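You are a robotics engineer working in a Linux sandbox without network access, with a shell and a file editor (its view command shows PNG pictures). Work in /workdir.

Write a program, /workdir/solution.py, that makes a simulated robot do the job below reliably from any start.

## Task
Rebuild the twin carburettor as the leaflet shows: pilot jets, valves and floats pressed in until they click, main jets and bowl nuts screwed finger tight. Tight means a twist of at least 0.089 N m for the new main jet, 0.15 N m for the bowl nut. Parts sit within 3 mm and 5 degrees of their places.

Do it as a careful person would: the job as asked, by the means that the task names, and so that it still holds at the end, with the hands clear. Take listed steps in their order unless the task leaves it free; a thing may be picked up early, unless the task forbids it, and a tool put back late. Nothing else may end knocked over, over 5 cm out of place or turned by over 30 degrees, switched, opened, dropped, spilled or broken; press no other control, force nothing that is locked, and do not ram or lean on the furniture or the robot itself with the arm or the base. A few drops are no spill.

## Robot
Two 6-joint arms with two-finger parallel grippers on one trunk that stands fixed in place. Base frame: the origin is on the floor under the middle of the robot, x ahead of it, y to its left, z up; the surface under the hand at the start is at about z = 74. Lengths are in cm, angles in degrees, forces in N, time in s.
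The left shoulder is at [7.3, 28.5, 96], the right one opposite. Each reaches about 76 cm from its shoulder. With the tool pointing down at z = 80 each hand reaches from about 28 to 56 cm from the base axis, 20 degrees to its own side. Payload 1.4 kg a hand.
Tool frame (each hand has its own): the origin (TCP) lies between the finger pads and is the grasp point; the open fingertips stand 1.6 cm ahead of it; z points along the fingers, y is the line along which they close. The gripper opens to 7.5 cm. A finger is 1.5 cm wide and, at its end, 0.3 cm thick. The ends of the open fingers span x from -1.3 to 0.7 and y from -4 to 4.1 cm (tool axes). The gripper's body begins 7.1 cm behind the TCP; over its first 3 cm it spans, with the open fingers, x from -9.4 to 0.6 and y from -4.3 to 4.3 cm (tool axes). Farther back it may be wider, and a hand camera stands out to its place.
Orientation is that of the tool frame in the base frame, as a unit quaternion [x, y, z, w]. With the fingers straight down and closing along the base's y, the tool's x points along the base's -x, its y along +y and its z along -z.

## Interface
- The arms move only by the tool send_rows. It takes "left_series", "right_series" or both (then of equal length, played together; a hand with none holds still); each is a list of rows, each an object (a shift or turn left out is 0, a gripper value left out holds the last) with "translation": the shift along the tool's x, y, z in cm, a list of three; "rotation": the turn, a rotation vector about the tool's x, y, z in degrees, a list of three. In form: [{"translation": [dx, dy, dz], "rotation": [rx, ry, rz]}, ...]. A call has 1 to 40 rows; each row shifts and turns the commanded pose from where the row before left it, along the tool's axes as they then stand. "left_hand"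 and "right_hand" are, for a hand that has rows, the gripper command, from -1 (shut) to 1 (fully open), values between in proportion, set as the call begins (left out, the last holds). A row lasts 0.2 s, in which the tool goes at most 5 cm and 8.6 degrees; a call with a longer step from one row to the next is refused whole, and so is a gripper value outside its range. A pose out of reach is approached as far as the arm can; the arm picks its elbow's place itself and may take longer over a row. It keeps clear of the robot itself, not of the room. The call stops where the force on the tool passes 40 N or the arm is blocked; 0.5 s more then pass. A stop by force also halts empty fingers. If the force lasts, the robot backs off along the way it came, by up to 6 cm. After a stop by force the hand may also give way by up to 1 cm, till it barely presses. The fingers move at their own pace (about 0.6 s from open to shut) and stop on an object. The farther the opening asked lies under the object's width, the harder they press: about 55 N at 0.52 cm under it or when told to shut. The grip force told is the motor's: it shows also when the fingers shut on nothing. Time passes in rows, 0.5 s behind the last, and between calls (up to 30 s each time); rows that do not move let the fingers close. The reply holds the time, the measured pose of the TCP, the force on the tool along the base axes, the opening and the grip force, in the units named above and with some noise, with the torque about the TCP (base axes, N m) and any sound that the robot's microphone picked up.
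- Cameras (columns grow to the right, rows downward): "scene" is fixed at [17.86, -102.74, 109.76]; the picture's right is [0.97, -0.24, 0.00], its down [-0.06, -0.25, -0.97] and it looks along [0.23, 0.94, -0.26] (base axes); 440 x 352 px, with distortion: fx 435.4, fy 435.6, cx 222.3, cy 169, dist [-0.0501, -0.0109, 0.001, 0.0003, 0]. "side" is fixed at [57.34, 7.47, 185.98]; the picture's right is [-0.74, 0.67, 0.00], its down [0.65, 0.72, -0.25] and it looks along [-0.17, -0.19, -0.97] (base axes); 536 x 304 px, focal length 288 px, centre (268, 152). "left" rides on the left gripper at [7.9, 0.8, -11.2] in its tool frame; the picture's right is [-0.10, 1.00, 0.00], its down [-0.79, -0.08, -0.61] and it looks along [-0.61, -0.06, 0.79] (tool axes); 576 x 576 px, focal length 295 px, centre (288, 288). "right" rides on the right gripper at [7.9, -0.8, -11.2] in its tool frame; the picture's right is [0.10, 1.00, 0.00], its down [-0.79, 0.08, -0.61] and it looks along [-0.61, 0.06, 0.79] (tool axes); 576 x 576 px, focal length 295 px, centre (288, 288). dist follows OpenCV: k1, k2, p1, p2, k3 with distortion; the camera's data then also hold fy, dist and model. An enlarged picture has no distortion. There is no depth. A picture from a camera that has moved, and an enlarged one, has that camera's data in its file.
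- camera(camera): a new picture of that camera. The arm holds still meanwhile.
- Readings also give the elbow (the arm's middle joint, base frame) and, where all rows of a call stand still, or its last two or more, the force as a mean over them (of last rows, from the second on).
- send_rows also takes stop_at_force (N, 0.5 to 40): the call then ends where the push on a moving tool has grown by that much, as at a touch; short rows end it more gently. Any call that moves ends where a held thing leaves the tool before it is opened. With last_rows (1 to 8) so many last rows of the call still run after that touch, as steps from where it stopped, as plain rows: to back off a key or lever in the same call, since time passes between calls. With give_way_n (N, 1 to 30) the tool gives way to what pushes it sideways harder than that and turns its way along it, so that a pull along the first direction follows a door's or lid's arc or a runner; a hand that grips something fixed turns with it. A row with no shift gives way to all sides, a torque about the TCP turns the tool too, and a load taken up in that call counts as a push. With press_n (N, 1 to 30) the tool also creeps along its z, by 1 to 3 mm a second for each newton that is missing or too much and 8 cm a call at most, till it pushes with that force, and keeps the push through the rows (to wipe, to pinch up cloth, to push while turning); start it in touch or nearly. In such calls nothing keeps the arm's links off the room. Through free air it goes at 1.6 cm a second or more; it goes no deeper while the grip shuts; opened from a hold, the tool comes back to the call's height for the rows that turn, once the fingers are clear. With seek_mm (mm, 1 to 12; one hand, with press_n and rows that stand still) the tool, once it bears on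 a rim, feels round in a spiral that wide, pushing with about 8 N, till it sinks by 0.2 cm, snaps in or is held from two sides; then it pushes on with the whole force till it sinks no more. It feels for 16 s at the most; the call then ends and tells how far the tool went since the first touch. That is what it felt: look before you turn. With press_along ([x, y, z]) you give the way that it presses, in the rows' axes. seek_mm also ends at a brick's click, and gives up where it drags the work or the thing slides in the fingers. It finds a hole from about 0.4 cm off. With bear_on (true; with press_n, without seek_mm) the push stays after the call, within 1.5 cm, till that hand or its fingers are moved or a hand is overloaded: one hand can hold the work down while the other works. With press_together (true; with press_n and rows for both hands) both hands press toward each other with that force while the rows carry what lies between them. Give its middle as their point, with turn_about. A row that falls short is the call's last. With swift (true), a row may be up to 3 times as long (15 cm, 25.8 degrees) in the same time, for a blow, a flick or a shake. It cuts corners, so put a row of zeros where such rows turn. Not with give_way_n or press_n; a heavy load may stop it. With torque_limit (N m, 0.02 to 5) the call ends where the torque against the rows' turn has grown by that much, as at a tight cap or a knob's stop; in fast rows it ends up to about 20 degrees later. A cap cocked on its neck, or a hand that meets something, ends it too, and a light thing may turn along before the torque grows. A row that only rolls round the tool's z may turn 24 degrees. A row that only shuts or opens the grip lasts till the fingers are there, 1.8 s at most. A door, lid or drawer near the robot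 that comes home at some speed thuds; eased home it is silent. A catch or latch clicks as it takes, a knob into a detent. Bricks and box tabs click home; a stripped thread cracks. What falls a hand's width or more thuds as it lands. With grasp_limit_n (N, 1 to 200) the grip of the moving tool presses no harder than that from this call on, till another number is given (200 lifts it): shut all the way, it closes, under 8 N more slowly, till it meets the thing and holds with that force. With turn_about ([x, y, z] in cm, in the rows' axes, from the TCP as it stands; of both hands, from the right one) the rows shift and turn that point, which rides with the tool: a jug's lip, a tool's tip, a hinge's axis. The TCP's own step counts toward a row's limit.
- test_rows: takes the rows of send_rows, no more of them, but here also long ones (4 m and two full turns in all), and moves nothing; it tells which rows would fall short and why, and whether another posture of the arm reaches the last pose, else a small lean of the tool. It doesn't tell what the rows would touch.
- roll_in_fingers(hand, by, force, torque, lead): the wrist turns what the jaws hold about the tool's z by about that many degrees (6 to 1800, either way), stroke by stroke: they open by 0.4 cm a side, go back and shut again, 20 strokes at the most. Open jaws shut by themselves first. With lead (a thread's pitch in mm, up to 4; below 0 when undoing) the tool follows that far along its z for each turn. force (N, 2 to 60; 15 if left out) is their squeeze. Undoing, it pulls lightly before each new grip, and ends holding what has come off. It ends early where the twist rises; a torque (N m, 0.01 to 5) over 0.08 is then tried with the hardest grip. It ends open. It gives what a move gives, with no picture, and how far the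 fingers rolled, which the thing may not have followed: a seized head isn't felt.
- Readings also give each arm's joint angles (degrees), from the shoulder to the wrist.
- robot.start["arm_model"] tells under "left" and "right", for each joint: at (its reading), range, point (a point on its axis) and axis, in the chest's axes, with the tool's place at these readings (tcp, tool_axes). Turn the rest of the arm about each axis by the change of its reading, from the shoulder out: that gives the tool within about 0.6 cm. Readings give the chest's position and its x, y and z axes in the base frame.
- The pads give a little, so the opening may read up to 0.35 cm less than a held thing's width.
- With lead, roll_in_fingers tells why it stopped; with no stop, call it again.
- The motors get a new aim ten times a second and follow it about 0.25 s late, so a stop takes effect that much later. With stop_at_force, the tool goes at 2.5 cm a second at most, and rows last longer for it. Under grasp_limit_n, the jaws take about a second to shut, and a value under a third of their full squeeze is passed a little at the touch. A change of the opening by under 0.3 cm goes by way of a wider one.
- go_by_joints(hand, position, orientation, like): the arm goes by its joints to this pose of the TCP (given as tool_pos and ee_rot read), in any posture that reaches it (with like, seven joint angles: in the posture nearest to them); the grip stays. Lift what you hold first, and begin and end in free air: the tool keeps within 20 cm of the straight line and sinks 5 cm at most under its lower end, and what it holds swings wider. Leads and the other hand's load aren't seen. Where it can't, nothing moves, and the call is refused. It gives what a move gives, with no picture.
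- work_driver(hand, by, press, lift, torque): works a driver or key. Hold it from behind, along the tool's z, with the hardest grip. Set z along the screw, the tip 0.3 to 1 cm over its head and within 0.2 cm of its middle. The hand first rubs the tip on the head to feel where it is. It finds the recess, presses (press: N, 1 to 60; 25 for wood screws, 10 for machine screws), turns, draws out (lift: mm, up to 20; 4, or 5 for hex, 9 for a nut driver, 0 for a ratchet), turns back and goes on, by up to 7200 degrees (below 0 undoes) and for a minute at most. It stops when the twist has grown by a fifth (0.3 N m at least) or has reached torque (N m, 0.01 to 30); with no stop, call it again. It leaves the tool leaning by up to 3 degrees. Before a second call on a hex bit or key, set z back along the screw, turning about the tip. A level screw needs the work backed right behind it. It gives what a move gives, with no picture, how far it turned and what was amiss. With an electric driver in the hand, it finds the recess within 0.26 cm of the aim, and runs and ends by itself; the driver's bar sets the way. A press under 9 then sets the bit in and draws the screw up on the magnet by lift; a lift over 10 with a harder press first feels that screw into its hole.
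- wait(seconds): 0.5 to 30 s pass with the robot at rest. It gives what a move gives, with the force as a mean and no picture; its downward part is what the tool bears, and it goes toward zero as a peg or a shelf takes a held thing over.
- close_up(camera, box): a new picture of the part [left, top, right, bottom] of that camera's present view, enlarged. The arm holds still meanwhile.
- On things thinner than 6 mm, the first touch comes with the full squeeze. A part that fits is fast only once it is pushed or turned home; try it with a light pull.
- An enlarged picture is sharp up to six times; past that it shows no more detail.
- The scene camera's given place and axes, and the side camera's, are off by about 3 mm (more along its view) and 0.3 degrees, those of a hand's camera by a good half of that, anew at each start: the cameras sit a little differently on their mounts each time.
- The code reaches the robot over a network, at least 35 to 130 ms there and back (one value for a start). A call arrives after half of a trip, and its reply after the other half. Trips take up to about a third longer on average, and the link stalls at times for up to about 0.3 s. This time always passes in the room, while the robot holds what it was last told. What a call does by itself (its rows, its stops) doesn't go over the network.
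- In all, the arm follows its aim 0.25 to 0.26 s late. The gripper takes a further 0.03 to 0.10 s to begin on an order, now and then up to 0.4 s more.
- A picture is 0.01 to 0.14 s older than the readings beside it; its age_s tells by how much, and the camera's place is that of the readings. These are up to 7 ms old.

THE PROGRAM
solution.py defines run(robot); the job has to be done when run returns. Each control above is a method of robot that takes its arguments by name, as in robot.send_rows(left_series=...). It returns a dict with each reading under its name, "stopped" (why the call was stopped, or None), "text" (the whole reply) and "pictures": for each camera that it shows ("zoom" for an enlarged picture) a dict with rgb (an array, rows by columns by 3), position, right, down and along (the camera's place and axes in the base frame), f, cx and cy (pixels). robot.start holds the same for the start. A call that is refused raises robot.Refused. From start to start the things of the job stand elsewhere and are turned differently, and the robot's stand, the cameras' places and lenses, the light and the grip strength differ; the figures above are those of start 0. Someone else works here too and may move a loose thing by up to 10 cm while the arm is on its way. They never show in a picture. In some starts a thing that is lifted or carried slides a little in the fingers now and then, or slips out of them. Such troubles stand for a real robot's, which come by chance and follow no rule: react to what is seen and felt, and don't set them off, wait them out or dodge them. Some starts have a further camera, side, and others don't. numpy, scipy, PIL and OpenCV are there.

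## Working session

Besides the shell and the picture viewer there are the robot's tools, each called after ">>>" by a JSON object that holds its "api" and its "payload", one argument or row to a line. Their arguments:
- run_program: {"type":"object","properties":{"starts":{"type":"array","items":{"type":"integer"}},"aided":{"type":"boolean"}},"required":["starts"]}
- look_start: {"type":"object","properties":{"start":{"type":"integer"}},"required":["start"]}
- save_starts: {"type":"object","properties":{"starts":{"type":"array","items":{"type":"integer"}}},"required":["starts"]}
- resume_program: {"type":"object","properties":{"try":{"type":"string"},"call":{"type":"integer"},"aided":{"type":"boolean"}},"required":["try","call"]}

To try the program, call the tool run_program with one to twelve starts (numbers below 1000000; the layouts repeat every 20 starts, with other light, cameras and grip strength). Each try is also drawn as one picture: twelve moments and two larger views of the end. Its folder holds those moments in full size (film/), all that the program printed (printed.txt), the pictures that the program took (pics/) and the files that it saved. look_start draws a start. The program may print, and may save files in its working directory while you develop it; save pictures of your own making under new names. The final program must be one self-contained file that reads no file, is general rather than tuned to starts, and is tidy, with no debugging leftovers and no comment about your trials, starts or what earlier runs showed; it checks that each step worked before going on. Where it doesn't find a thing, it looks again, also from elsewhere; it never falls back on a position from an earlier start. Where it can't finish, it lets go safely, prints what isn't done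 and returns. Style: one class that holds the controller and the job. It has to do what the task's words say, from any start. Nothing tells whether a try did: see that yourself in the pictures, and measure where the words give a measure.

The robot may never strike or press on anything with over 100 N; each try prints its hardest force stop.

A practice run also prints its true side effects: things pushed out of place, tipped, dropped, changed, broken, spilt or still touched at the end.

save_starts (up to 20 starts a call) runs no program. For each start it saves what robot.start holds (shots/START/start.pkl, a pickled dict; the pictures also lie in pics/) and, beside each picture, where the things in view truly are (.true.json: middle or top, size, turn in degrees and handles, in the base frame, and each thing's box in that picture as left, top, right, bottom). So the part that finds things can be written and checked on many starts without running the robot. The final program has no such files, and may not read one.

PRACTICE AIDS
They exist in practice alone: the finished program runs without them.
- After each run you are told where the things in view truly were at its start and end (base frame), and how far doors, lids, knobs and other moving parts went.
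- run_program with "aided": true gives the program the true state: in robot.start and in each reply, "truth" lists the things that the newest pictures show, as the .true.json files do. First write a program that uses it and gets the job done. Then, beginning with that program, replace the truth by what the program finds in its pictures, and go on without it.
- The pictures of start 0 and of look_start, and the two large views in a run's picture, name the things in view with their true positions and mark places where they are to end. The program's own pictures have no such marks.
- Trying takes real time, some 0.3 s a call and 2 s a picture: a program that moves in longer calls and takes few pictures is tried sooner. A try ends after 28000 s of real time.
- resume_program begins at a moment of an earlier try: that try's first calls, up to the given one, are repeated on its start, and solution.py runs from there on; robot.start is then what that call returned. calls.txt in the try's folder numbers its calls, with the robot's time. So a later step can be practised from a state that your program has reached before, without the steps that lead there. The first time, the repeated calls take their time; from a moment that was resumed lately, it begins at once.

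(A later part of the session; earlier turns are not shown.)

```bash
cd /workdir; python3 -c "
import numpy, scipy, cv2, PIL; print(numpy.__version__, scipy.__version__, cv2.__version__, PIL.__version__)
import pkgutil; print([m.name for m in pkgutil.iter_modules() if 'site-packages' in str(m.module_finder)])
"; which gcc g++ cc clang tcc; lscpu | head -40; df -h /workdir /tmp
python3 - <<'E'
import json,pickle
for s in range(20):
    t=json.load(open(f'shots/{s}/pics/000_scene.true.json'))
    d=pickle.load(open(f'shots/{s}/start.pkl','rb'))
    print('==',s,d['left_tool_pos'],d['right_tool_pos'],d['chest position'],list(d['pictures']), d['pictures']['scene']['position'], d['pictures']['scene']['rgb'].shape, d['pictures']['left']['f'], d['pictures']['left']['rgb'].shape)
    for x in t['things']: print('   ',x['name'],x['centre'],x['size'],x['yaw'],x['tilt'],x['foot_top_z'])
E
```

```text
2.3.5 1.16.1 4.12.0 12.3.0
['OpenGL', 'PIL', 'absl', 'etils', 'fsspec', 'glfw', 'importlib_resources', 'mujoco', 'numpy', 'scipy', 'typing_extensions', 'zipp']
Filesystem      Size  Used Avail Use% Mounted on
/dev/vda        252G  1.4G   80G   2% /
/dev/vda        252G  1.4G   80G   2% /
== 0 [27.34, 1.51, 99.4] [29.42, -26.22, 99.35] [-0.02, 0.01, 96.0] ['scene', 'right', 'left', 'side'] [  17.86 -102.74  109.76] (352, 440, 3) 294.6 (576, 576, 3)
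    twin carburettor [48.5, -12.5, 80.2] [22.4, 12.4, 12.4] -84.0 0 [74.0, 86.4]
    emulsion tube [34.5, -1.5, 75.6] [1.1, 1.1, 3.2] 40.0 0 [74.0, 77.2]
    bowl gasket [52.8, 9.0, 75.9] [6.6, 10.4, 0.2] -90.0 0 [75.8, 76.0]
    carburettor bowl [52.8, 19.0, 76.5] [6.6, 10.4, 3.5] -90.0 0 [74.8, 78.3]
    emulsion tube [42.3, -45.9, 76.4] [1.1, 1.1, 3.2] -88.0 0 [74.8, 78.0]
    bowl gasket [51.5, -41.1, 75.9] [6.6, 10.4, 0.2] -89.0 0 [75.8, 76.0]
    carburettor bowl [51.3, -31.1, 76.5] [6.6, 10.4, 3.5] -89.0 0 [74.8, 78.3]
    new main jet [37.2, 16.2, 77.5] [1.0, 0.9, 1.5] -90.0 0 [76.8, 78.3]
    new pilot jet [44.2, 25.9, 75.1] [0.8, 0.8, 2.2] 86.0 0 [74.0, 76.2]
    float valve [33.0, 2.1, 74.9] [1.0, 1.0, 1.7] -16.0 0 [74.0, 75.7]
    carburettor float [53.0, 32.1, 75.2] [4.7, 5.9, 2.4] 165.0 0 [74.0, 76.3]
    bowl nut [31.1, 23.2, 75.9] [2.5, 2.5, 3.9] -47.0 0 [74.0, 77.9]
    new main jet [35.7, -34.2, 77.5] [1.0, 0.9, 1.5] -89.0 0 [76.8, 78.3]
    new pilot jet [32.8, -49.2, 75.1] [0.8, 0.8, 2.2] 151.0 0 [74.0, 76.2]
    float valve [31.0, -31.7, 74.9] [1.0, 1.0, 1.7] -65.0 0 [74.0, 75.7]
    carburettor float [33.9, -10.6, 75.2] [4.7, 5.9, 2.4] -166.0 0 [74.0, 76.3]
== 1 [27.06, 3.76, 99.4] [28.46, -17.51, 99.37] [0.0, 0.0, 96.0] ['scene', 'right', 'left', 'side'] [ 18.72  88.22 107.22] (352, 440, 3) 294.6 (576, 576, 3)
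    twin carburettor [47.2, -1.5, 80.2] [22.4, 12.4, 12.4] -98.0 0 [74.0, 86.4]
    emulsion tube [26.4, 2.2, 75.6] [1.1, 1.1, 3.2] 69.0 0 [74.0, 77.2]
    bowl gasket [47.8, 19.0, 75.9] [6.6, 10.4, 0.2] -90.0 0 [75.8, 76.0]
    carburettor bowl [51.7, 35.6, 76.3] [6.6, 10.4, 3.5] -177.0 6 [73.9, 78.7]
    emulsion tube [26.9, 12.8, 75.6] [1.1, 1.1, 3.2] -176.0 0 [74.0, 77.2]
    bowl gasket [47.8, -31.0, 75.9] [6.6, 10.4, 0.2] -90.0 0 [75.8, 76.0]
    carburettor bowl [47.8, -21.0, 76.5] [6.6, 10.4, 3.5] -90.0 0 [74.8, 78.3]
    new main jet [32.2, 26.2, 77.5] [1.0, 0.9, 1.5] -90.0 0 [76.8, 78.3]
    new pilot jet [27.7, 34.6, 75.1] [0.8, 0.8, 2.2] -110.0 0 [74.0, 76.2]
    float valve [31.4, 5.9, 74.9] [1.0, 1.0, 1.7] 146.0 0 [74.0, 75.7]
    carburettor float [40.3, 29.9, 76.0] [4.7, 5.9, 2.4] 29.0 0 [74.8, 77.1]
    bowl nut [29.3, -3.9, 75.9] [2.5, 2.5, 3.9] 84.0 0 [74.0, 77.9]
    new main jet [32.2, -23.8, 77.5] [1.0, 0.9, 1.5] -90.0 0 [76.8, 78.3]
    new pilot jet [37.0, -13.9, 75.1] [0.8, 0.8, 2.2] 106.0 0 [74.0, 76.2]
    float valve [26.7, -32.1, 74.9] [1.0, 1.0, 1.7] -56.0 0 [74.0, 75.7]
    carburettor float [31.7, -43.4, 75.2] [4.7, 5.9, 2.4] -136.0 0 [74.0, 76.3]
== 2 [25.92, 8.23, 99.42] [31.61, -23.56, 99.47] [0.01, -0.0, 96.0] ['scene', 'right', 'left', 'side'] [1.7800e+00 2.0000e-02 1.4868e+02] (352, 440, 3) 294.6 (576, 576, 3)
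    twin carburettor [44.1, -6.5, 80.2] [22.4, 12.4, 12.4] 69.0 0 [74.0, 86.4]
    emulsion tube [22.0, 18.2, 75.6] [1.1, 1.1, 3.2] 144.0 0 [74.0, 77.2]
    bowl gasket [42.8, 14.0, 75.9] [6.6, 10.4, 0.2] -90.0 0 [75.8, 76.0]
    carburettor bowl [30.4, 36.9, 75.7] [6.6, 10.4, 3.5] -70.0 0 [74.0, 77.5]
    emulsion tube [34.4, -43.9, 75.6] [1.1, 1.1, 3.2] 176.0 0 [74.0, 77.2]
    bowl gasket [42.8, -36.0, 75.9] [6.6, 10.4, 0.2] -90.0 0 [75.8, 76.0]
    carburettor bowl [42.8, -26.0, 76.5] [6.6, 10.4, 3.5] -90.0 0 [74.8, 78.3]
    new main jet [27.2, 21.2, 77.5] [1.0, 0.9, 1.5] -90.0 0 [76.8, 78.3]
    new pilot jet [30.1, -4.0, 75.1] [0.8, 0.8, 2.2] -13.0 0 [74.0, 76.2]
    float valve [23.5, 22.7, 74.9] [1.0, 1.0, 1.7] -20.0 0 [74.0, 75.7]
    carburettor float [28.4, 3.2, 75.2] [4.7, 5.9, 2.4] 36.0 0 [74.0, 76.3]
    bowl nut [30.9, 24.8, 76.7] [2.5, 2.5, 3.9] 162.0 0 [74.8, 78.7]
    new main jet [27.2, -28.8, 77.5] [1.0, 0.9, 1.5] -90.0 0 [76.8, 78.3]
    new pilot jet [29.7, -10.6, 75.1] [0.8, 0.8, 2.2] 164.0 0 [74.0, 76.2]
    float valve [37.8, -46.1, 74.9] [1.0, 1.0, 1.7] 123.0 0 [74.0, 75.7]
    carburettor float [33.0, -26.0, 76.0] [4.7, 5.9, 2.4] -90.0 0 [74.8, 77.1]
== 3 [28.7, 42.37, 101.69] [31.67, -23.51, 99.36] [-0.02, 0.01, 96.01] ['scene', 'right', 'left', 'side'] [ -1.43 -88.67 131.38] (352, 440, 3) 294.6 (576, 576, 3)
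    twin carburettor [54.0, -10.7, 80.2] [22.4, 12.4, 12.4] -97.0 0 [74.0, 86.4]
    emulsion tube [37.5, 4.2, 76.4] [1.1, 1.1, 3.2] 42.0 0 [74.8, 78.0]
    bowl gasket [52.8, 9.0, 75.9] [6.6, 10.4, 0.2] -90.0 0 [75.8, 76.0]
    carburettor bowl [56.8, 25.3, 76.3] [6.6, 10.4, 3.5] -166.0 7 [73.9, 78.8]
    emulsion tube [40.9, -8.8, 75.6] [1.1, 1.1, 3.2] -144.0 0 [74.0, 77.2]
    bowl gasket [52.8, -41.0, 75.9] [6.6, 10.4, 0.2] -90.0 0 [75.8, 76.0]
    carburettor bowl [53.2, -28.9, 76.5] [6.6, 10.4, 3.5] 104.0 0 [74.8, 78.3]
    new main jet [37.2, 16.2, 77.5] [1.0, 0.9, 1.5] -90.0 0 [76.8, 78.3]
    new pilot jet [45.7, 16.8, 75.9] [0.8, 0.8, 2.2] -95.0 0 [74.8, 77.0]
    float valve [49.0, 14.6, 75.7] [1.0, 1.0, 1.7] 140.0 0 [74.8, 76.5]
    carburettor float [44.6, 31.5, 75.2] [4.7, 5.9, 2.4] -170.0 0 [74.0, 76.3]
    bowl nut [44.0, 21.1, 76.7] [2.5, 2.5, 3.9] -121.0 0 [74.8, 78.7]
    new main jet [37.2, -33.8, 77.5] [1.0, 0.9, 1.5] -90.0 0 [76.8, 78.3]
    new pilot jet [39.8, -43.9, 75.9] [0.8, 0.8, 2.2] 35.0 0 [74.8, 77.0]
    float valve [44.3, -36.6, 75.7] [1.0, 1.0, 1.7] -57.0 0 [74.8, 76.5]
    carburettor float [36.1, -18.2, 75.2] [4.7, 5.9, 2.4] 157.0 0 [74.0, 76.3]
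== 4 [27.24, 2.32, 99.49] [30.62, -24.92, 102.09] [-0.0, 0.01, 96.0] ['scene', 'right', 'left', 'side'] [ 48.66  70.39 131.6 ] (352, 440, 3) 294.6 (576, 576, 3)
    twin carburettor [30.8, -6.3, 80.2] [22.4, 12.4, 12.4] -23.0 0 [74.0, 86.4]
    emulsion tube [30.3, 6.2, 75.6] [1.1, 1.1, 3.2] 155.0 0 [74.0, 77.2]
    bowl gasket [37.1, 13.7, 75.9] [6.6, 10.4, 0.2] -89.0 0 [75.8, 76.0]
    carburettor bowl [36.9, 23.7, 76.5] [6.6, 10.4, 3.5] -89.0 0 [74.8, 78.3]
    emulsion tube [18.2, -40.1, 75.6] [1.1, 1.1, 3.2] -47.0 0 [74.0, 77.2]
    bowl gasket [37.8, -36.0, 75.9] [6.6, 10.4, 0.2] -90.0 0 [75.8, 76.0]
    carburettor bowl [41.0, -24.3, 76.5] [6.6, 10.4, 3.5] -21.0 0 [74.8, 78.3]
    new main jet [21.4, 20.7, 77.5] [1.0, 0.9, 1.5] -89.0 0 [76.8, 78.3]
    new pilot jet [18.9, 12.6, 75.1] [0.8, 0.8, 2.2] 95.0 0 [74.0, 76.2]
    float valve [35.0, 30.2, 74.9] [1.0, 1.0, 1.7] 38.0 0 [74.0, 75.7]
    carburettor float [26.3, 21.2, 76.0] [4.7, 5.9, 2.4] -176.0 0 [74.8, 77.1]
    bowl nut [26.6, 9.4, 76.7] [2.5, 2.5, 3.9] 83.0 0 [74.8, 78.7]
    new main jet [22.2, -28.8, 77.5] [1.0, 0.9, 1.5] -90.0 0 [76.8, 78.3]
    new pilot jet [25.0, -37.8, 75.9] [0.8, 0.8, 2.2] -47.0 0 [74.8, 77.0]
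    float valve [21.2, -45.8, 74.9] [1.0, 1.0, 1.7] 48.0 0 [74.0, 75.7]
    carburettor float [35.3, -44.0, 75.5] [4.7, 5.9, 2.4] 171.0 11 [73.8, 77.2]
== 5 [26.96, 4.57, 99.38] [30.84, -24.43, 99.36] [0.01, -0.01, 96.01] ['scene', 'right', 'left', 'side'] [  3.37  71.58 115.94] (352, 440, 3) 294.6 (576, 576, 3)
    twin carburettor [47.5, -9.8, 80.2] [22.4, 12.4, 12.4] -83.0 0 [74.0, 86.4]
    emulsion tube [31.7, 26.6, 75.6] [1.1, 1.1, 3.2] -132.0 0 [74.0, 77.2]
    bowl gasket [47.8, 9.0, 75.9] [6.6, 10.4, 0.2] -90.0 0 [75.8, 76.0]
    carburettor bowl [51.8, 24.1, 76.4] [6.6, 10.4, 3.5] -179.0 7 [73.9, 78.9]
    emulsion tube [37.4, -13.7, 75.6] [1.1, 1.1, 3.2] 171.0 0 [74.0, 77.2]
    bowl gasket [48.8, -40.6, 75.9] [6.6, 10.4, 0.2] -94.0 0 [75.8, 76.0]
    carburettor bowl [50.5, -27.7, 76.5] [6.6, 10.4, 3.5] 100.0 0 [74.8, 78.3]
    new main jet [32.2, 16.2, 77.5] [1.0, 0.9, 1.5] -90.0 0 [76.8, 78.3]
    new pilot jet [38.8, 27.9, 75.1] [0.8, 0.8, 2.2] 147.0 0 [74.0, 76.2]
    float valve [36.6, -3.3, 74.9] [1.0, 1.0, 1.7] -7.0 0 [74.0, 75.7]
    carburettor float [38.1, 19.0, 76.0] [4.7, 5.9, 2.4] -90.0 0 [74.8, 77.1]
    bowl nut [31.3, -12.9, 75.9] [2.5, 2.5, 3.9] 104.0 0 [74.0, 77.9]
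    new main jet [33.6, -32.4, 77.5] [1.0, 0.9, 1.5] -94.0 0 [76.8, 78.3]
    new pilot jet [26.4, -33.3, 75.1] [0.8, 0.8, 2.2] 152.0 0 [74.0, 76.2]
    float valve [38.3, -50.9, 74.9] [1.0, 1.0, 1.7] -17.0 0 [74.0, 75.7]
    carburettor float [39.6, -30.0, 76.0] [4.7, 5.9, 2.4] -94.0 0 [74.8, 77.1]
== 6 [29.3, 41.62, 99.1] [33.17, -21.31, 99.33] [0.01, 0.01, 96.0] ['scene', 'right', 'left', 'side'] [ -4.35 -83.6  132.99] (352, 440, 3) 294.6 (576, 576, 3)
    twin carburettor [55.6, -11.5, 80.2] [22.4, 12.4, 12.4] -92.0 0 [74.0, 86.4]
    emulsion tube [39.5, 2.1, 74.5] [1.1, 1.1, 3.2] 155.0 86 [73.6, 75.4]
    bowl gasket [52.8, 9.0, 75.9] [6.6, 10.4, 0.2] -90.0 0 [75.8, 76.0]
    carburettor bowl [52.6, 30.8, 75.7] [6.6, 10.4, 3.5] -131.0 0 [74.0, 77.5]
    emulsion tube [41.8, -20.9, 75.6] [1.1, 1.1, 3.2] -61.0 0 [74.0, 77.2]
    bowl gasket [52.8, -41.0, 75.9] [6.6, 10.4, 0.2] -90.0 0 [75.8, 76.0]
    carburettor bowl [40.2, -49.4, 76.2] [6.6, 10.4, 3.5] -169.0 5 [73.9, 78.5]
    new main jet [37.2, 16.2, 77.5] [1.0, 0.9, 1.5] -90.0 0 [76.8, 78.3]
    new pilot jet [32.8, -0.2, 75.1] [0.8, 0.8, 2.2] 56.0 0 [74.0, 76.2]
    float valve [48.2, 15.5, 75.7] [1.0, 1.0, 1.7] 95.0 0 [74.8, 76.5]
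    carburettor float [35.4, 30.3, 75.2] [4.7, 5.9, 2.4] -171.0 0 [74.0, 76.3]
    bowl nut [41.4, -0.3, 75.9] [2.5, 2.5, 3.9] -127.0 0 [74.0, 77.9]
    new main jet [37.2, -33.8, 77.5] [1.0, 0.9, 1.5] -90.0 0 [76.8, 78.3]
    new pilot jet [31.8, -35.6, 75.1] [0.8, 0.8, 2.2] 71.0 0 [74.0, 76.2]
    float valve [46.7, -49.5, 74.9] [1.0, 1.0, 1.7] 135.0 0 [74.0, 75.7]
    carburettor float [39.6, -12.7, 75.2] [4.7, 5.9, 2.4] -164.0 0 [74.0, 76.3]
== 7 [26.94, 4.62, 99.39] [27.46, -18.93, 102.92] [0.01, 0.01, 96.01] ['scene', 'right', 'left', 'side'] [ -6.66 -90.67 131.3 ] (352, 440, 3) 294.6 (576, 576, 3)
    twin carburettor [41.0, -6.0, 80.2] [22.4, 12.4, 12.4] -90.0 0 [74.0, 86.4]
    emulsion tube [32.2, 10.4, 76.4] [1.1, 1.1, 3.2] -70.0 0 [74.8, 78.0]
    bowl gasket [42.8, 14.0, 75.9] [6.6, 10.4, 0.2] -90.0 0 [75.8, 76.0]
    carburettor bowl [33.0, 30.5, 76.3] [6.6, 10.4, 3.5] 82.0 9 [74.0, 78.7]
    emulsion tube [35.5, -25.1, 76.4] [1.1, 1.1, 3.2] -136.0 0 [74.8, 78.0]
    bowl gasket [42.8, -36.0, 75.9] [6.6, 10.4, 0.2] -90.0 0 [75.8, 76.0]
    carburettor bowl [46.5, -24.7, 76.5] [6.6, 10.4, 3.5] 149.0 0 [74.8, 78.3]
    new main jet [27.2, 21.2, 77.5] [1.0, 0.9, 1.5] -90.0 0 [76.8, 78.3]
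    new pilot jet [46.2, 7.3, 75.1] [0.8, 0.8, 2.2] -138.0 0 [74.0, 76.2]
    float valve [22.9, 20.3, 74.9] [1.0, 1.0, 1.7] 72.0 0 [74.0, 75.7]
    carburettor float [27.4, 5.1, 75.2] [4.7, 5.9, 2.4] -168.0 0 [74.0, 76.3]
    bowl nut [34.4, 19.1, 76.7] [2.5, 2.5, 3.9] -107.0 0 [74.8, 78.7]
    new main jet [27.2, -28.8, 77.5] [1.0, 0.9, 1.5] -90.0 0 [76.8, 78.3]
    new pilot jet [42.0, -42.1, 75.1] [0.8, 0.8, 2.2] 106.0 0 [74.0, 76.2]
    float valve [22.4, -29.2, 74.9] [1.0, 1.0, 1.7] 61.0 0 [74.0, 75.7]
    carburettor float [38.5, -49.5, 75.2] [4.7, 5.9, 2.4] 135.0 0 [74.0, 76.3]
== 8 [27.32, 0.46, 99.43] [31.27, -35.14, 99.35] [-0.02, -0.0, 95.98] ['scene', 'right', 'left', 'side'] [ 19.14  73.   129.69] (352, 440, 3) 294.6 (576, 576, 3)
    twin carburettor [44.9, -10.0, 80.2] [22.4, 12.4, 12.4] -95.0 0 [74.0, 86.4]
    emulsion tube [21.4, 19.3, 75.6] [1.1, 1.1, 3.2] -164.0 0 [74.0, 77.2]
    bowl gasket [42.8, 9.0, 75.9] [6.6, 10.4, 0.2] -90.0 0 [75.8, 76.0]
    carburettor bowl [30.3, -6.8, 75.7] [6.6, 10.4, 3.5] -150.0 0 [74.0, 77.5]
    emulsion tube [27.0, -49.8, 75.6] [1.1, 1.1, 3.2] -24.0 0 [74.0, 77.2]
    bowl gasket [41.4, -40.8, 75.9] [6.6, 10.4, 0.2] -87.0 0 [75.8, 76.0]
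    carburettor bowl [42.2, -26.6, 76.5] [6.6, 10.4, 3.5] 91.0 0 [74.8, 78.3]
    new main jet [27.2, 16.2, 77.5] [1.0, 0.9, 1.5] -90.0 0 [76.8, 78.3]
    new pilot jet [30.5, 27.8, 75.1] [0.8, 0.8, 2.2] -141.0 0 [74.0, 76.2]
    float valve [30.2, 10.9, 75.7] [1.0, 1.0, 1.7] 38.0 0 [74.8, 76.5]
    carburettor float [45.3, 19.6, 76.0] [4.7, 5.9, 2.4] 155.0 0 [74.8, 77.1]
    bowl nut [22.1, 5.3, 75.9] [2.5, 2.5, 3.9] -56.0 0 [74.0, 77.9]
    new main jet [25.4, -34.4, 77.5] [1.0, 0.9, 1.5] -87.0 0 [76.8, 78.3]
    new pilot jet [26.3, -15.6, 75.1] [0.8, 0.8, 2.2] 104.0 0 [74.0, 76.2]
    float valve [30.1, -50.4, 74.5] [1.0, 1.0, 1.7] -174.0 90 [73.9, 75.1]
    carburettor float [31.2, -31.3, 76.0] [4.7, 5.9, 2.4] -87.0 0 [74.8, 77.1]
== 9 [29.29, 15.66, 101.98] [30.18, -14.02, 99.46] [0.0, 0.02, 96.0] ['scene', 'right', 'left', 'side'] [ -3.76  81.58 123.46] (352, 440, 3) 294.6 (576, 576, 3)
    twin carburettor [39.8, 3.4, 80.2] [22.4, 12.4, 12.4] -177.0 0 [74.0, 86.4]
    emulsion tube [30.3, 13.6, 76.7] [1.1, 1.1, 3.2] -109.0 2 [75.1, 78.3]
    bowl gasket [47.7, 17.3, 75.9] [6.6, 10.4, 0.2] -92.0 0 [75.8, 76.0]
    carburettor bowl [41.9, 40.1, 75.7] [6.6, 10.4, 3.5] -40.0 0 [74.0, 77.5]
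    emulsion tube [29.2, -16.0, 75.6] [1.1, 1.1, 3.2] 96.0 0 [74.0, 77.2]
    bowl gasket [47.8, -31.0, 75.9] [6.6, 10.4, 0.2] -90.0 0 [75.8, 76.0]
    carburettor bowl [47.6, -11.8, 76.2] [6.6, 10.4, 3.5] 60.0 5 [73.9, 78.4]
    new main jet [32.4, 25.1, 77.5] [1.0, 0.9, 1.5] -92.0 0 [76.8, 78.3]
    new pilot jet [26.7, 19.6, 75.1] [0.8, 0.8, 2.2] -52.0 0 [74.0, 76.2]
    float valve [36.8, 28.8, 75.7] [1.0, 1.0, 1.7] -1.0 0 [74.8, 76.5]
    carburettor float [49.1, 24.7, 76.0] [4.7, 5.9, 2.4] 85.0 0 [74.8, 77.1]
    bowl nut [37.4, 23.9, 76.7] [2.5, 2.5, 3.9] 23.0 0 [74.8, 78.7]
    new main jet [32.2, -23.8, 77.5] [1.0, 0.9, 1.5] -90.0 0 [76.8, 78.3]
    new pilot jet [36.7, -6.0, 75.1] [0.8, 0.8, 2.2] 140.0 0 [74.0, 76.2]
    float valve [37.4, -25.6, 75.7] [1.0, 1.0, 1.7] 51.0 0 [74.8, 76.5]
    carburettor float [31.2, -38.0, 75.6] [4.7, 5.9, 2.4] 103.0 11 [73.9, 77.3]
== 10 [31.24, 11.92, 99.36] [28.92, -16.7, 103.2] [0.01, 0.01, 96.01] ['scene', 'right', 'left', 'side'] [  0.29  82.28 129.07] (352, 440, 3) 294.6 (576, 576, 3)
    twin carburettor [46.2, 0.5, 80.2] [22.4, 12.4, 12.4] -89.0 0 [74.0, 86.4]
    emulsion tube [37.8, 20.9, 76.4] [1.1, 1.1, 3.2] -87.0 0 [74.8, 78.0]
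    bowl gasket [47.8, 19.0, 75.9] [6.6, 10.4, 0.2] -90.0 0 [75.8, 76.0]
    carburettor bowl [50.6, 36.4, 76.3] [6.6, 10.4, 3.5] 9.0 6 [73.9, 78.7]
    emulsion tube [50.5, -25.0, 76.4] [1.1, 1.1, 3.2] 57.0 0 [74.8, 78.0]
    bowl gasket [47.8, -31.0, 75.9] [6.6, 10.4, 0.2] -90.0 0 [75.8, 76.0]
    carburettor bowl [47.8, -17.4, 76.5] [6.6, 10.4, 3.5] 93.0 0 [74.8, 78.3]
    new main jet [32.2, 26.2, 77.5] [1.0, 0.9, 1.5] -90.0 0 [76.8, 78.3]
    new pilot jet [28.2, 37.8, 75.1] [0.8, 0.8, 2.2] -158.0 0 [74.0, 76.2]
    float valve [36.8, 26.4, 75.7] [1.0, 1.0, 1.7] -31.0 0 [74.8, 76.5]
    carburettor float [35.8, 39.9, 75.2] [4.7, 5.9, 2.4] -123.0 0 [74.0, 76.3]
    bowl nut [32.5, -1.9, 75.9] [2.5, 2.5, 3.9] -152.0 0 [74.0, 77.9]
    new main jet [32.2, -23.8, 77.5] [1.0, 0.9, 1.5] -90.0 0 [76.8, 78.3]
    new pilot jet [26.2, 4.9, 75.1] [0.8, 0.8, 2.2] 155.0 0 [74.0, 76.2]
    float valve [29.8, -7.7, 74.9] [1.0, 1.0, 1.7] 108.0 0 [74.0, 75.7]
    carburettor float [48.1, -44.0, 75.2] [4.7, 5.9, 2.4] -163.0 0 [74.0, 76.3]
== 11 [27.25, 0.31, 99.41] [26.8, -28.84, 99.33] [0.0, -0.01, 96.02] ['scene', 'right', 'left', 'side'] [ 55.8  -93.5  116.14] (352, 440, 3) 294.6 (576, 576, 3)
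    twin carburettor [43.4, -11.0, 80.2] [22.4, 12.4, 12.4] -86.0 0 [74.0, 86.4]
    emulsion tube [21.3, 26.7, 75.6] [1.1, 1.1, 3.2] -16.0 0 [74.0, 77.2]
    bowl gasket [46.0, 12.9, 75.9] [6.6, 10.4, 0.2] -91.0 0 [75.8, 76.0]
    carburettor bowl [46.2, 22.9, 76.5] [6.6, 10.4, 3.5] -91.0 0 [74.8, 78.3]
    emulsion tube [21.7, -50.3, 75.6] [1.1, 1.1, 3.2] 79.0 0 [74.0, 77.2]
    bowl gasket [43.9, -40.7, 75.9] [6.6, 10.4, 0.2] -89.0 0 [75.8, 76.0]
    carburettor bowl [43.7, -30.7, 76.5] [6.6, 10.4, 3.5] -89.0 0 [74.8, 78.3]
    new main jet [30.6, 20.4, 77.5] [1.0, 0.9, 1.5] -91.0 0 [76.8, 78.3]
    new pilot jet [22.6, -12.7, 75.1] [0.8, 0.8, 2.2] -107.0 0 [74.0, 76.2]
    float valve [26.9, -4.4, 74.9] [1.0, 1.0, 1.7] -134.0 0 [74.0, 75.7]
    carburettor float [42.5, 30.8, 75.5] [4.7, 5.9, 2.4] -6.0 10 [73.8, 77.2]
    bowl nut [26.6, 0.1, 75.9] [2.5, 2.5, 3.9] -15.0 0 [74.0, 77.9]
    new main jet [28.2, -33.8, 77.5] [1.0, 0.9, 1.5] -89.0 0 [76.8, 78.3]
    new pilot jet [23.3, -38.9, 75.1] [0.8, 0.8, 2.2] -18.0 0 [74.0, 76.2]
    float valve [29.3, -50.1, 74.5] [1.0, 1.0, 1.7] 1.0 90 [73.9, 75.1]
    carburettor float [33.5, -35.9, 76.0] [4.7, 5.9, 2.4] -95.0 0 [74.8, 77.1]
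== 12 [27.25, -0.84, 99.39] [27.77, -27.97, 99.34] [-0.01, -0.01, 96.0] ['scene', 'right', 'left', 'side'] [  69.08 -122.81  142.87] (352, 440, 3) 294.6 (576, 576, 3)
    twin carburettor [41.3, -14.3, 80.2] [22.4, 12.4, 12.4] -93.0 0 [74.0, 86.4]
    emulsion tube [23.0, -11.9, 75.6] [1.1, 1.1, 3.2] -53.0 0 [74.0, 77.2]
    bowl gasket [42.8, 4.0, 75.9] [6.6, 10.4, 0.2] -90.0 0 [75.8, 76.0]
    carburettor bowl [42.6, 23.5, 76.2] [6.6, 10.4, 3.5] -178.0 5 [74.0, 78.4]
    emulsion tube [21.0, -39.2, 75.6] [1.1, 1.1, 3.2] 174.0 0 [74.0, 77.2]
    bowl gasket [42.8, -46.0, 75.9] [6.6, 10.4, 0.2] -90.0 0 [75.8, 76.0]
    carburettor bowl [27.6, -22.9, 75.7] [6.6, 10.4, 3.5] 170.0 0 [74.0, 77.5]
    new main jet [27.2, 11.2, 77.5] [1.0, 0.9, 1.5] -90.0 0 [76.8, 78.3]
    new pilot jet [30.3, 3.0, 75.2] [0.8, 0.8, 2.2] -70.0 90 [74.7, 75.7]
    float valve [28.0, -3.3, 74.9] [1.0, 1.0, 1.7] -81.0 0 [74.0, 75.7]
    carburettor float [27.8, 21.2, 75.5] [4.7, 5.9, 2.4] 2.0 12 [73.7, 77.3]
    bowl nut [35.8, 28.7, 75.9] [2.5, 2.5, 3.9] -113.0 0 [74.0, 77.9]
    new main jet [27.2, -38.8, 77.5] [1.0, 0.9, 1.5] -90.0 0 [76.8, 78.3]
    new pilot jet [39.0, -28.9, 75.1] [0.8, 0.8, 2.2] 7.0 0 [74.0, 76.2]
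    float valve [36.7, -40.6, 75.7] [1.0, 1.0, 1.7] -173.0 0 [74.8, 76.5]
    carburettor float [42.2, -35.2, 76.0] [4.7, 5.9, 2.4] 121.0 0 [74.8, 77.1]
== 13 [27.79, 18.51, 102.27] [31.19, -11.81, 99.34] [0.01, 0.0, 96.0] ['scene', 'right', 'left', 'side'] [ -2.9   85.62 107.35] (352, 440, 3) 294.6 (576, 576, 3)
    twin carburettor [42.2, -0.8, 80.2] [22.4, 12.4, 12.4] -88.0 0 [74.0, 86.4]
    emulsion tube [29.6, 22.8, 76.4] [1.1, 1.1, 3.2] 140.0 0 [74.8, 78.0]
    bowl gasket [42.8, 19.0, 75.9] [6.6, 10.4, 0.2] -90.0 0 [75.8, 76.0]
    carburettor bowl [43.6, 35.1, 76.4] [6.6, 10.4, 3.5] -167.0 8 [73.9, 78.9]
    emulsion tube [27.9, -40.3, 75.6] [1.1, 1.1, 3.2] -113.0 0 [74.0, 77.2]
    bowl gasket [41.1, -30.3, 75.9] [6.6, 10.4, 0.2] -85.0 0 [75.8, 76.0]
    carburettor bowl [40.2, -20.3, 76.5] [6.6, 10.4, 3.5] -85.0 0 [74.8, 78.3]
    new main jet [27.2, 26.2, 77.5] [1.0, 0.9, 1.5] -90.0 0 [76.8, 78.3]
    new pilot jet [24.7, 12.4, 75.1] [0.8, 0.8, 2.2] -112.0 0 [74.0, 76.2]
    float valve [36.5, 34.9, 74.9] [1.0, 1.0, 1.7] -167.0 0 [74.0, 75.7]
    carburettor float [26.7, 40.4, 75.2] [4.7, 5.9, 2.4] -96.0 0 [74.0, 76.3]
    bowl nut [27.6, 6.4, 75.9] [2.5, 2.5, 3.9] -72.0 0 [74.0, 77.9]
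    new main jet [25.0, -24.5, 77.5] [1.0, 0.9, 1.5] -85.0 0 [76.8, 78.3]
    new pilot jet [35.5, -39.1, 75.1] [0.8, 0.8, 2.2] 143.0 0 [74.0, 76.2]
    float valve [30.7, -29.6, 75.7] [1.0, 1.0, 1.7] -83.0 0 [74.8, 76.5]
    carburettor float [25.7, -0.1, 75.2] [4.7, 5.9, 2.4] 107.0 0 [74.0, 76.3]
== 14 [28.52, 17.51, 103.02] [26.74, -5.08, 99.42] [0.01, -0.01, 95.99] ['scene', 'right', 'left', 'side'] [ -3.27  96.24 113.14] (352, 440, 3) 294.6 (576, 576, 3)
    twin carburettor [49.9, 4.1, 80.2] [22.4, 12.4, 12.4] 104.0 0 [74.0, 86.4]
    emulsion tube [26.4, 38.9, 75.6] [1.1, 1.1, 3.2] -147.0 0 [74.0, 77.2]
    bowl gasket [50.6, 26.0, 75.9] [6.6, 10.4, 0.2] -97.0 0 [75.8, 76.0]
    carburettor bowl [45.4, 44.6, 76.3] [6.6, 10.4, 3.5] 30.0 6 [73.9, 78.6]
    emulsion tube [30.8, 2.1, 75.6] [1.1, 1.1, 3.2] -52.0 0 [74.0, 77.2]
    bowl gasket [49.5, -26.8, 75.9] [6.6, 10.4, 0.2] -90.0 0 [75.8, 76.0]
    carburettor bowl [50.5, -16.8, 76.5] [6.6, 10.4, 3.5] -113.0 0 [74.8, 78.3]
    new main jet [35.9, 35.0, 77.5] [1.0, 0.9, 1.5] -97.0 0 [76.8, 78.3]
    new pilot jet [40.7, 30.1, 75.9] [0.8, 0.8, 2.2] -6.0 0 [74.8, 77.0]
    float valve [29.4, 43.5, 74.9] [1.0, 1.0, 1.7] 144.0 0 [74.0, 75.7]
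    carburettor float [32.9, 15.1, 75.2] [4.7, 5.9, 2.4] -89.0 0 [74.0, 76.3]
    bowl nut [42.6, 33.8, 76.7] [2.5, 2.5, 3.9] -122.0 0 [74.8, 78.7]
    new main jet [33.9, -19.6, 77.5] [1.0, 0.9, 1.5] -90.0 0 [76.8, 78.3]
    new pilot jet [27.7, 2.5, 75.1] [0.8, 0.8, 2.2] -49.0 0 [74.0, 76.2]
    float valve [28.7, -26.4, 74.9] [1.0, 1.0, 1.7] 20.0 0 [74.0, 75.7]
    carburettor float [39.7, -16.8, 76.0] [4.7, 5.9, 2.4] -90.0 0 [74.8, 77.1]
== 15 [28.51, 42.82, 99.29] [31.59, -23.67, 99.37] [-0.02, -0.02, 96.01] ['scene', 'right', 'left', 'side'] [ 13.63 -90.66 117.37] (352, 440, 3) 294.6 (576, 576, 3)
    twin carburettor [45.1, -5.5, 80.2] [22.4, 12.4, 12.4] -86.0 0 [74.0, 86.4]
    emulsion tube [45.8, 32.7, 75.6] [1.1, 1.1, 3.2] 116.0 0 [74.0, 77.2]
    bowl gasket [47.8, 14.0, 75.9] [6.6, 10.4, 0.2] -90.0 0 [75.8, 76.0]
    carburettor bowl [36.5, 31.9, 76.2] [6.6, 10.4, 3.5] 82.0 7 [74.0, 78.4]
    emulsion tube [28.2, -33.7, 75.6] [1.1, 1.1, 3.2] 93.0 0 [74.0, 77.2]
    bowl gasket [49.5, -36.6, 75.9] [6.6, 10.4, 0.2] -90.0 0 [75.8, 76.0]
    carburettor bowl [47.1, -24.5, 76.5] [6.6, 10.4, 3.5] -61.0 0 [74.8, 78.3]
    new main jet [32.2, 21.2, 77.5] [1.0, 0.9, 1.5] -90.0 0 [76.8, 78.3]
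    new pilot jet [47.5, 8.6, 75.1] [0.8, 0.8, 2.2] 112.0 0 [74.0, 76.2]
    float valve [29.0, 1.1, 74.9] [1.0, 1.0, 1.7] -47.0 0 [74.0, 75.7]
    carburettor float [51.9, 28.8, 75.7] [4.7, 5.9, 2.4] -90.0 14 [74.0, 77.4]
    bowl nut [48.5, 20.8, 76.7] [2.5, 2.5, 3.9] 153.0 0 [74.8, 78.7]
    new main jet [33.9, -29.3, 77.5] [1.0, 0.9, 1.5] -90.0 0 [76.8, 78.3]
    new pilot jet [51.2, -42.3, 75.1] [0.8, 0.8, 2.2] -116.0 0 [74.0, 76.2]
    float valve [30.0, -39.1, 74.5] [1.0, 1.0, 1.7] 145.0 90 [73.8, 75.2]
    carburettor float [31.0, -11.9, 75.2] [4.7, 5.9, 2.4] -160.0 0 [74.0, 76.3]
== 16 [26.49, 6.14, 99.3] [28.56, -17.26, 99.34] [0.0, -0.0, 96.0] ['scene', 'right', 'left', 'side'] [ -3.   -80.65 122.09] (352, 440, 3) 294.6 (576, 576, 3)
    twin carburettor [39.2, -5.3, 80.2] [22.4, 12.4, 12.4] -85.0 0 [74.0, 86.4]
    emulsion tube [28.3, -6.4, 75.6] [1.1, 1.1, 3.2] 169.0 0 [74.0, 77.2]
    bowl gasket [43.1, 15.6, 75.9] [6.6, 10.4, 0.2] -89.0 0 [75.8, 76.0]
    carburettor bowl [46.1, 30.3, 76.5] [6.6, 10.4, 3.5] 132.0 9 [73.8, 79.2]
    emulsion tube [29.1, 3.5, 75.6] [1.1, 1.1, 3.2] 171.0 0 [74.0, 77.2]
    bowl gasket [41.5, -33.7, 75.9] [6.6, 10.4, 0.2] -88.0 0 [75.8, 76.0]
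    carburettor bowl [41.2, -23.7, 76.5] [6.6, 10.4, 3.5] -88.0 0 [74.8, 78.3]
    new main jet [27.3, 22.5, 77.5] [1.0, 0.9, 1.5] -89.0 0 [76.8, 78.3]
    new pilot jet [29.4, -14.0, 75.1] [0.8, 0.8, 2.2] -45.0 0 [74.0, 76.2]
    float valve [32.8, 20.4, 75.7] [1.0, 1.0, 1.7] 77.0 0 [74.8, 76.5]
    carburettor float [26.1, 38.0, 75.2] [4.7, 5.9, 2.4] -11.0 0 [74.0, 76.3]
    bowl nut [24.2, 0.4, 75.9] [2.5, 2.5, 3.9] 15.0 0 [74.0, 77.9]
    new main jet [25.7, -26.9, 77.5] [1.0, 0.9, 1.5] -88.0 0 [76.8, 78.3]
    new pilot jet [44.5, -39.1, 75.1] [0.8, 0.8, 2.2] -113.0 0 [74.0, 76.2]
    float valve [37.4, -39.6, 74.5] [1.0, 1.0, 1.7] 60.0 90 [73.9, 75.1]
    carburettor float [31.5, -24.0, 76.0] [4.7, 5.9, 2.4] -88.0 0 [74.8, 77.1]
== 17 [30.19, 14.41, 99.44] [26.43, -7.08, 99.49] [0.0, -0.03, 96.01] ['scene', 'right', 'left', 'side'] [ 15.99 -87.92 123.84] (352, 440, 3) 294.6 (576, 576, 3)
    twin carburettor [53.8, 3.6, 80.2] [22.4, 12.4, 12.4] -109.0 0 [74.0, 86.4]
    emulsion tube [49.1, 43.8, 75.6] [1.1, 1.1, 3.2] 9.0 0 [74.0, 77.2]
    bowl gasket [52.8, 24.0, 75.9] [6.6, 10.4, 0.2] -90.0 0 [75.8, 76.0]
    carburettor bowl [40.2, 49.1, 75.7] [6.6, 10.4, 3.5] -174.0 0 [74.0, 77.5]
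    emulsion tube [55.7, -13.0, 76.4] [1.1, 1.1, 3.2] 168.0 0 [74.8, 78.0]
    bowl gasket [52.8, -26.0, 75.9] [6.6, 10.4, 0.2] -90.0 0 [75.8, 76.0]
    carburettor bowl [40.1, -40.2, 75.7] [6.6, 10.4, 3.5] -145.0 0 [74.0, 77.5]
    new main jet [37.2, 31.2, 77.5] [1.0, 0.9, 1.5] -90.0 0 [76.8, 78.3]
    new pilot jet [33.9, 33.1, 75.1] [0.8, 0.8, 2.2] -146.0 0 [74.0, 76.2]
    float valve [33.1, 28.5, 74.9] [1.0, 1.0, 1.7] -79.0 0 [74.0, 75.7]
    carburettor float [35.7, 14.4, 75.2] [4.7, 5.9, 2.4] -172.0 0 [74.0, 76.3]
    bowl nut [37.0, 7.4, 75.9] [2.5, 2.5, 3.9] -157.0 0 [74.0, 77.9]
    new main jet [37.2, -18.8, 77.5] [1.0, 0.9, 1.5] -90.0 0 [76.8, 78.3]
    new pilot jet [33.2, 7.6, 75.1] [0.8, 0.8, 2.2] -116.0 0 [74.0, 76.2]
    float valve [32.6, -25.8, 74.5] [1.0, 1.0, 1.7] 92.0 90 [73.9, 75.1]
    carburettor float [34.9, -1.1, 75.2] [4.7, 5.9, 2.4] -173.0 0 [74.0, 76.3]
== 18 [27.16, 1.21, 99.46] [29.83, -25.82, 99.36] [0.0, 0.0, 96.0] ['scene', 'right', 'left', 'side'] [  6.3   73.46 131.21] (352, 440, 3) 294.6 (576, 576, 3)
    twin carburettor [42.6, -10.9, 80.2] [22.4, 12.4, 12.4] -87.0 0 [74.0, 86.4]
    emulsion tube [26.7, -7.9, 75.6] [1.1, 1.1, 3.2] -46.0 0 [74.0, 77.2]
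    bowl gasket [43.3, 8.5, 75.9] [6.6, 10.4, 0.2] -91.0 0 [75.8, 76.0]
    carburettor bowl [46.8, 20.2, 76.5] [6.6, 10.4, 3.5] -58.0 0 [74.8, 78.3]
    emulsion tube [32.8, -0.8, 75.6] [1.1, 1.1, 3.2] 93.0 0 [74.0, 77.2]
    bowl gasket [42.8, -41.0, 75.9] [6.6, 10.4, 0.2] -90.0 0 [75.8, 76.0]
    carburettor bowl [42.8, -31.0, 76.5] [6.6, 10.4, 3.5] -90.0 0 [74.8, 78.3]
    new main jet [27.8, 15.9, 77.5] [1.0, 0.9, 1.5] -91.0 0 [76.8, 78.3]
    new pilot jet [32.0, 12.6, 75.9] [0.8, 0.8, 2.2] 166.0 0 [74.8, 77.0]
    float valve [35.0, 15.3, 75.7] [1.0, 1.0, 1.7] 62.0 0 [74.8, 76.5]
    carburettor float [33.5, 32.5, 75.2] [4.7, 5.9, 2.4] -99.0 0 [74.0, 76.3]
    bowl nut [22.1, 21.6, 75.9] [2.5, 2.5, 3.9] -139.0 0 [74.0, 77.9]
    new main jet [27.2, -33.8, 77.5] [1.0, 0.9, 1.5] -90.0 0 [76.8, 78.3]
    new pilot jet [27.4, -24.5, 75.1] [0.8, 0.8, 2.2] -34.0 0 [74.0, 76.2]
    float valve [23.6, -44.9, 74.9] [1.0, 1.0, 1.7] -5.0 0 [74.0, 75.7]
    carburettor float [24.7, -17.0, 75.2] [4.7, 5.9, 2.4] 130.0 0 [74.0, 76.3]
== 19 [28.46, 42.85, 99.13] [29.29, -15.82, 99.43] [0.0, 0.01, 95.98] ['scene', 'right', 'left', 'side'] [-10.01 107.36 132.48] (352, 440, 3) 294.6 (576, 576, 3)
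    twin carburettor [47.7, -5.4, 80.2] [22.4, 12.4, 12.4] 52.0 0 [74.0, 86.4]
    emulsion tube [49.0, 34.4, 75.6] [1.1, 1.1, 3.2] -159.0 0 [74.0, 77.2]
    bowl gasket [57.8, 14.0, 75.9] [6.6, 10.4, 0.2] -90.0 0 [75.8, 76.0]
    carburettor bowl [61.5, 29.8, 76.4] [6.6, 10.4, 3.5] 153.0 8 [73.8, 79.0]
    emulsion tube [41.7, -18.9, 74.5] [1.1, 1.1, 3.2] -157.0 86 [73.7, 75.3]
    bowl gasket [57.8, -36.0, 75.9] [6.6, 10.4, 0.2] -90.0 0 [75.8, 76.0]
    carburettor bowl [48.2, -25.0, 76.5] [6.6, 10.4, 3.5] 179.0 0 [74.8, 78.3]
    new main jet [42.2, 21.2, 77.5] [1.0, 0.9, 1.5] -90.0 0 [76.8, 78.3]
    new pilot jet [51.0, 29.7, 74.8] [0.8, 0.8, 2.2] -18.0 110 [73.9, 75.6]
    float valve [44.7, 30.0, 74.5] [1.0, 1.0, 1.7] 62.0 90 [73.9, 75.1]
    carburettor float [48.1, 24.0, 76.0] [4.7, 5.9, 2.4] -90.0 0 [74.8, 77.1]
    bowl nut [48.3, 18.1, 76.7] [2.5, 2.5, 3.9] -139.0 0 [74.8, 78.7]
    new main jet [42.2, -28.8, 77.5] [1.0, 0.9, 1.5] -90.0 0 [76.8, 78.3]
    new pilot jet [37.6, -35.2, 75.1] [0.8, 0.8, 2.2] 154.0 0 [74.0, 76.2]
    float valve [54.0, -41.7, 74.9] [1.0, 1.0, 1.7] 175.0 0 [74.0, 75.7]
    carburettor float [42.5, -48.2, 75.2] [4.7, 5.9, 2.4] 88.0 0 [74.0, 76.3]which: no gcc in (/usr/local/sbin:/usr/local/bin:/usr/sbin:/usr/bin:/sbin:/bin)
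which: no g++ in (/usr/local/sbin:/usr/local/bin:/usr/sbin:/usr/bin:/sbin:/bin)
which: no cc in (/usr/local/sbin:/usr/local/bin:/usr/sbin:/usr/bin:/sbin:/bin)
which: no clang in (/usr/local/sbin:/usr/local/bin:/usr/sbin:/usr/bin:/sbin:/bin)
which: no tcc in (/usr/local/sbin:/usr/local/bin:/usr/sbin:/usr/bin:/sbin:/bin)
bash: lscpu: command not found
```

```bash
cd /workdir; cat > solution.py <<'E'
import numpy as np, time, pickle
from scipy.spatial.transform import Rotation as R
def run(robot):
    print([a for a in dir(robot) if not a.startswith('_')])
    print(robot.start.keys())
    print(robot.start.get('truth'))
    t=time.time()
    r=robot.close_up(camera='scene',box=[270,70,420,215]); print(r['text'], time.time()-t)
    print({k:(v if k!='rgb' else v.shape) for k,v in r['pictures']['zoom'].items()})
    r=robot.close_up(camera='side',box=[145,185,305,304]); print(time.time()-t)
    r=robot.close_up(camera='side',box=[210,135,295,210])
    r=robot.close_up(camera='scene',box=[210,145,310,235])
    r=robot.close_up(camera='right',box=[380,360,576,560])
    print({k:(v if k!='rgb' else v.shape) for k,v in r['pictures']['zoom'].items()})
    r=robot.close_up(camera='left',box=[170,175,266,271])
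    print({k:(v if k!='rgb' else v.shape) for k,v in r['pictures']['zoom'].items()})
    r=robot.send_rows(right_series=[{'translation':[0,2,-1],'rotation':[0,-7,0]}]*6)
    print(r['text'], r['pictures'].keys(), time.time()-t)
    r=robot.camera(camera='right');print(r['text'], time.time()-t)
    print(r.get('truth'))
    r=robot.close_up(camera='right',box=[180,60,420,300])
E
```

```text
(no output)
```

>>> {"api": "run_program", "payload": {
  "starts": [0],
  "aided": true
}}

```text
start 0: the program ran to its end; ended at 3 s after 9 calls; force stops 0; side effects: none; picture: runs/002_start0/film.png
truly, at the start (base frame, cm): twin carburettor middle [48.5, -12.5, 80.2], turned -84.0 degrees; emulsion tube middle [34.5, -1.5, 75.6], turned 40.0 degrees; bowl gasket middle [52.8, 9.0, 75.9], turned -90.0 degrees; carburettor bowl middle [52.8, 19.0, 76.5], turned -90.0 degrees; emulsion tube middle [42.3, -45.9, 76.4], turned -88.0 degrees; bowl gasket middle [51.5, -41.1, 75.9], turned -89.0 degrees; carburettor bowl middle [51.3, -31.1, 76.5], turned -89.0 degrees; new main jet middle [37.2, 16.2, 77.5], turned -90.0 degrees; new pilot jet middle [44.2, 25.9, 75.1], turned 86.0 degrees; float valve middle [33.0, 2.1, 74.9], turned -16.0 degrees; carburettor float middle [53.0, 32.1, 75.2], turned 165.0 degrees; bowl nut middle [31.1, 23.2, 75.9], turned -47.0 degrees; new main jet middle [35.7, -34.2, 77.5], turned -89.0 degrees; new pilot jet middle [32.8, -49.2, 75.1], turned 151.0 degrees; float valve middle [31.0, -31.7, 74.9], turned -65.0 degrees; carburettor float middle [33.9, -10.6, 75.2], turned -166.0 degrees
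truly, at the end (base frame, cm): twin carburettor middle [48.5, -12.5, 80.2], turned -84.0 degrees; emulsion tube middle [34.5, -1.5, 75.6], turned 40.0 degrees; bowl gasket middle [52.8, 9.0, 75.9], turned -90.0 degrees; carburettor bowl middle [52.8, 19.0, 76.5], turned -90.0 degrees; emulsion tube middle [42.3, -45.9, 76.4], turned -88.0 degrees; bowl gasket middle [51.5, -41.1, 75.9], turned -89.0 degrees; carburettor bowl middle [51.3, -31.1, 76.5], turned -89.0 degrees; new main jet middle [37.2, 16.2, 77.5], turned -90.0 degrees; new pilot jet middle [44.2, 25.9, 75.1], turned 86.0 degrees; float valve middle [33.0, 2.1, 74.9], turned -16.0 degrees; carburettor float middle [53.0, 32.1, 75.2], turned 165.0 degrees; bowl nut middle [31.1, 23.2, 75.9], turned -47.0 degrees; new main jet middle [35.7, -34.2, 77.5], turned -89.0 degrees; new pilot jet middle [32.8, -49.2, 75.1], turned 151.0 degrees; float valve middle [31.0, -31.7, 74.9], turned -65.0 degrees; carburettor float middle [33.9, -10.6, 75.2], turned -166.0 degrees
 0.0
right_joint angles: [48.5, -20.3, 0.0, 110.4, 59.2, 119.7, 40.2]
right_elbow: [1.3, -35.28, 120.79]
right joints allow a turn about the tool's z of: [80.0, -170.0]
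chest position: [-0.02, 0.01, 96.0]
chest axes: [[1.0, 0.0, 0.0], [0.0, 1.0, 0.0], [0.0, 0.0, 1.0]] dict_keys([]) 4.247877359390259
taken 5.580262899398804
[{'name': 'twin carburettor', 'centre': [48.5, -12.5, 80.2], 'size': [22.4, 12.4, 12.4], 'yaw': -84.0, 'tilt': 0, 'foot_top_z': [74.0, 86.4]}, {'name': 'emulsion tube', 'centre': [34.5, -1.5, 75.6], 'size': [1.1, 1.1, 3.2], 'yaw': 40.0, 'tilt': 0, 'foot_top_z': [74.0, 77.2]}, {'name': 'bowl gasket', 'centre': [52.8, 9.0, 75.9], 'size': [6.6, 10.4, 0.2], 'yaw': -90.0, 'tilt': 0, 'foot_top_z': [75.8, 76.0]}, {'name': 'carburettor bowl', 'centre': [52.8, 19.0, 76.5], 'size': [6.6, 10.4, 3.5], 'yaw': -90.0, 'tilt': 0, 'foot_top_z': [74.8, 78.3]}, {'name': 'emulsion tube', 'centre': [42.3, -45.9, 76.4], 'size': [1.1, 1.1, 3.2], 'yaw': -88.0, 'tilt': 0, 'foot_top_z': [74.8, 78.0]}, {'name': 'bowl gasket', 'centre': [51.5, -41.1, 75.9], 'size': [6.6, 10.4, 0.2], 'yaw': -89.0, 'tilt': 0, 'foot_top_z': [75.8, 76.0]}, {'name': 'carburettor bowl', 'centre': [51.3, -31.1, 76.5], 'size': [6.6, 10.4, 3.5], 'yaw': -89.0, 'tilt': 0, 'foot_top_z': [74.8, 78.3]}, {'name': 'new main jet', 'centre': [37.2, 16.2, 77.5], 'size': [1.0, 0.9, 1.5], 'yaw': -90.0, 'tilt': 0, 'foot_top_z': [76.8, 78.3]}, {'name': 'new pilot jet', 'centre': [44.2, 25.9, 75.1], 'size': [0.8, 0.8, 2.2], 'yaw': 86.0, 'tilt': 0, 'foot_top_z': [74.0, 76.2]}, {'name': 'float valve', 'centre': [33.0, 2.1, 74.9], 'size': [1.0, 1.0, 1.7], 'yaw': -16.0, 'tilt': 0, 'foot_top_z': [74.0, 75.7]}, {'name': 'carburettor float', 'centre': [53.0, 32.1, 75.2], 'size': [4.7, 5.9, 2.4], 'yaw': 165.0, 'tilt': 0, 'foot_top_z': [74.0, 76.3]}, {'name': 'bowl nut', 'centre': [31.1, 23.2, 75.9], 'size': [2.5, 2.5, 3.9], 'yaw': -47.0, 'tilt': 0, 'foot_top_z': [74.0, 77.9]}, {'name': 'new main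 jet', 'centre': [35.7, -34.2, 77.5], 'size': [1.0, 0.9, 1.5], 'yaw': -89.0, 'tilt': 0, 'foot_top_z': [76.8, 78.3]}, {'name': 'new pilot jet', 'centre': [32.8, -49.2, 75.1], 'size': [0.8, 0.8, 2.2], 'yaw': 151.0, 'tilt': 0, 'foot_top_z': [74.0, 76.2]}, {'name': 'float valve', 'centre': [31.0, -31.7, 74.9], 'size': [1.0, 1.0, 1.7], 'yaw': -65.0, 'tilt': 0, 'foot_top_z': [74.0, 75.7]}, {'name': 'carburettor float', 'centre': [33.9, -10.6, 75.2], 'size': [4.7, 5.9, 2.4], 'yaw': -166.0, 'tilt': 0, 'foot_top_z': [74.0, 76.3]}]
```

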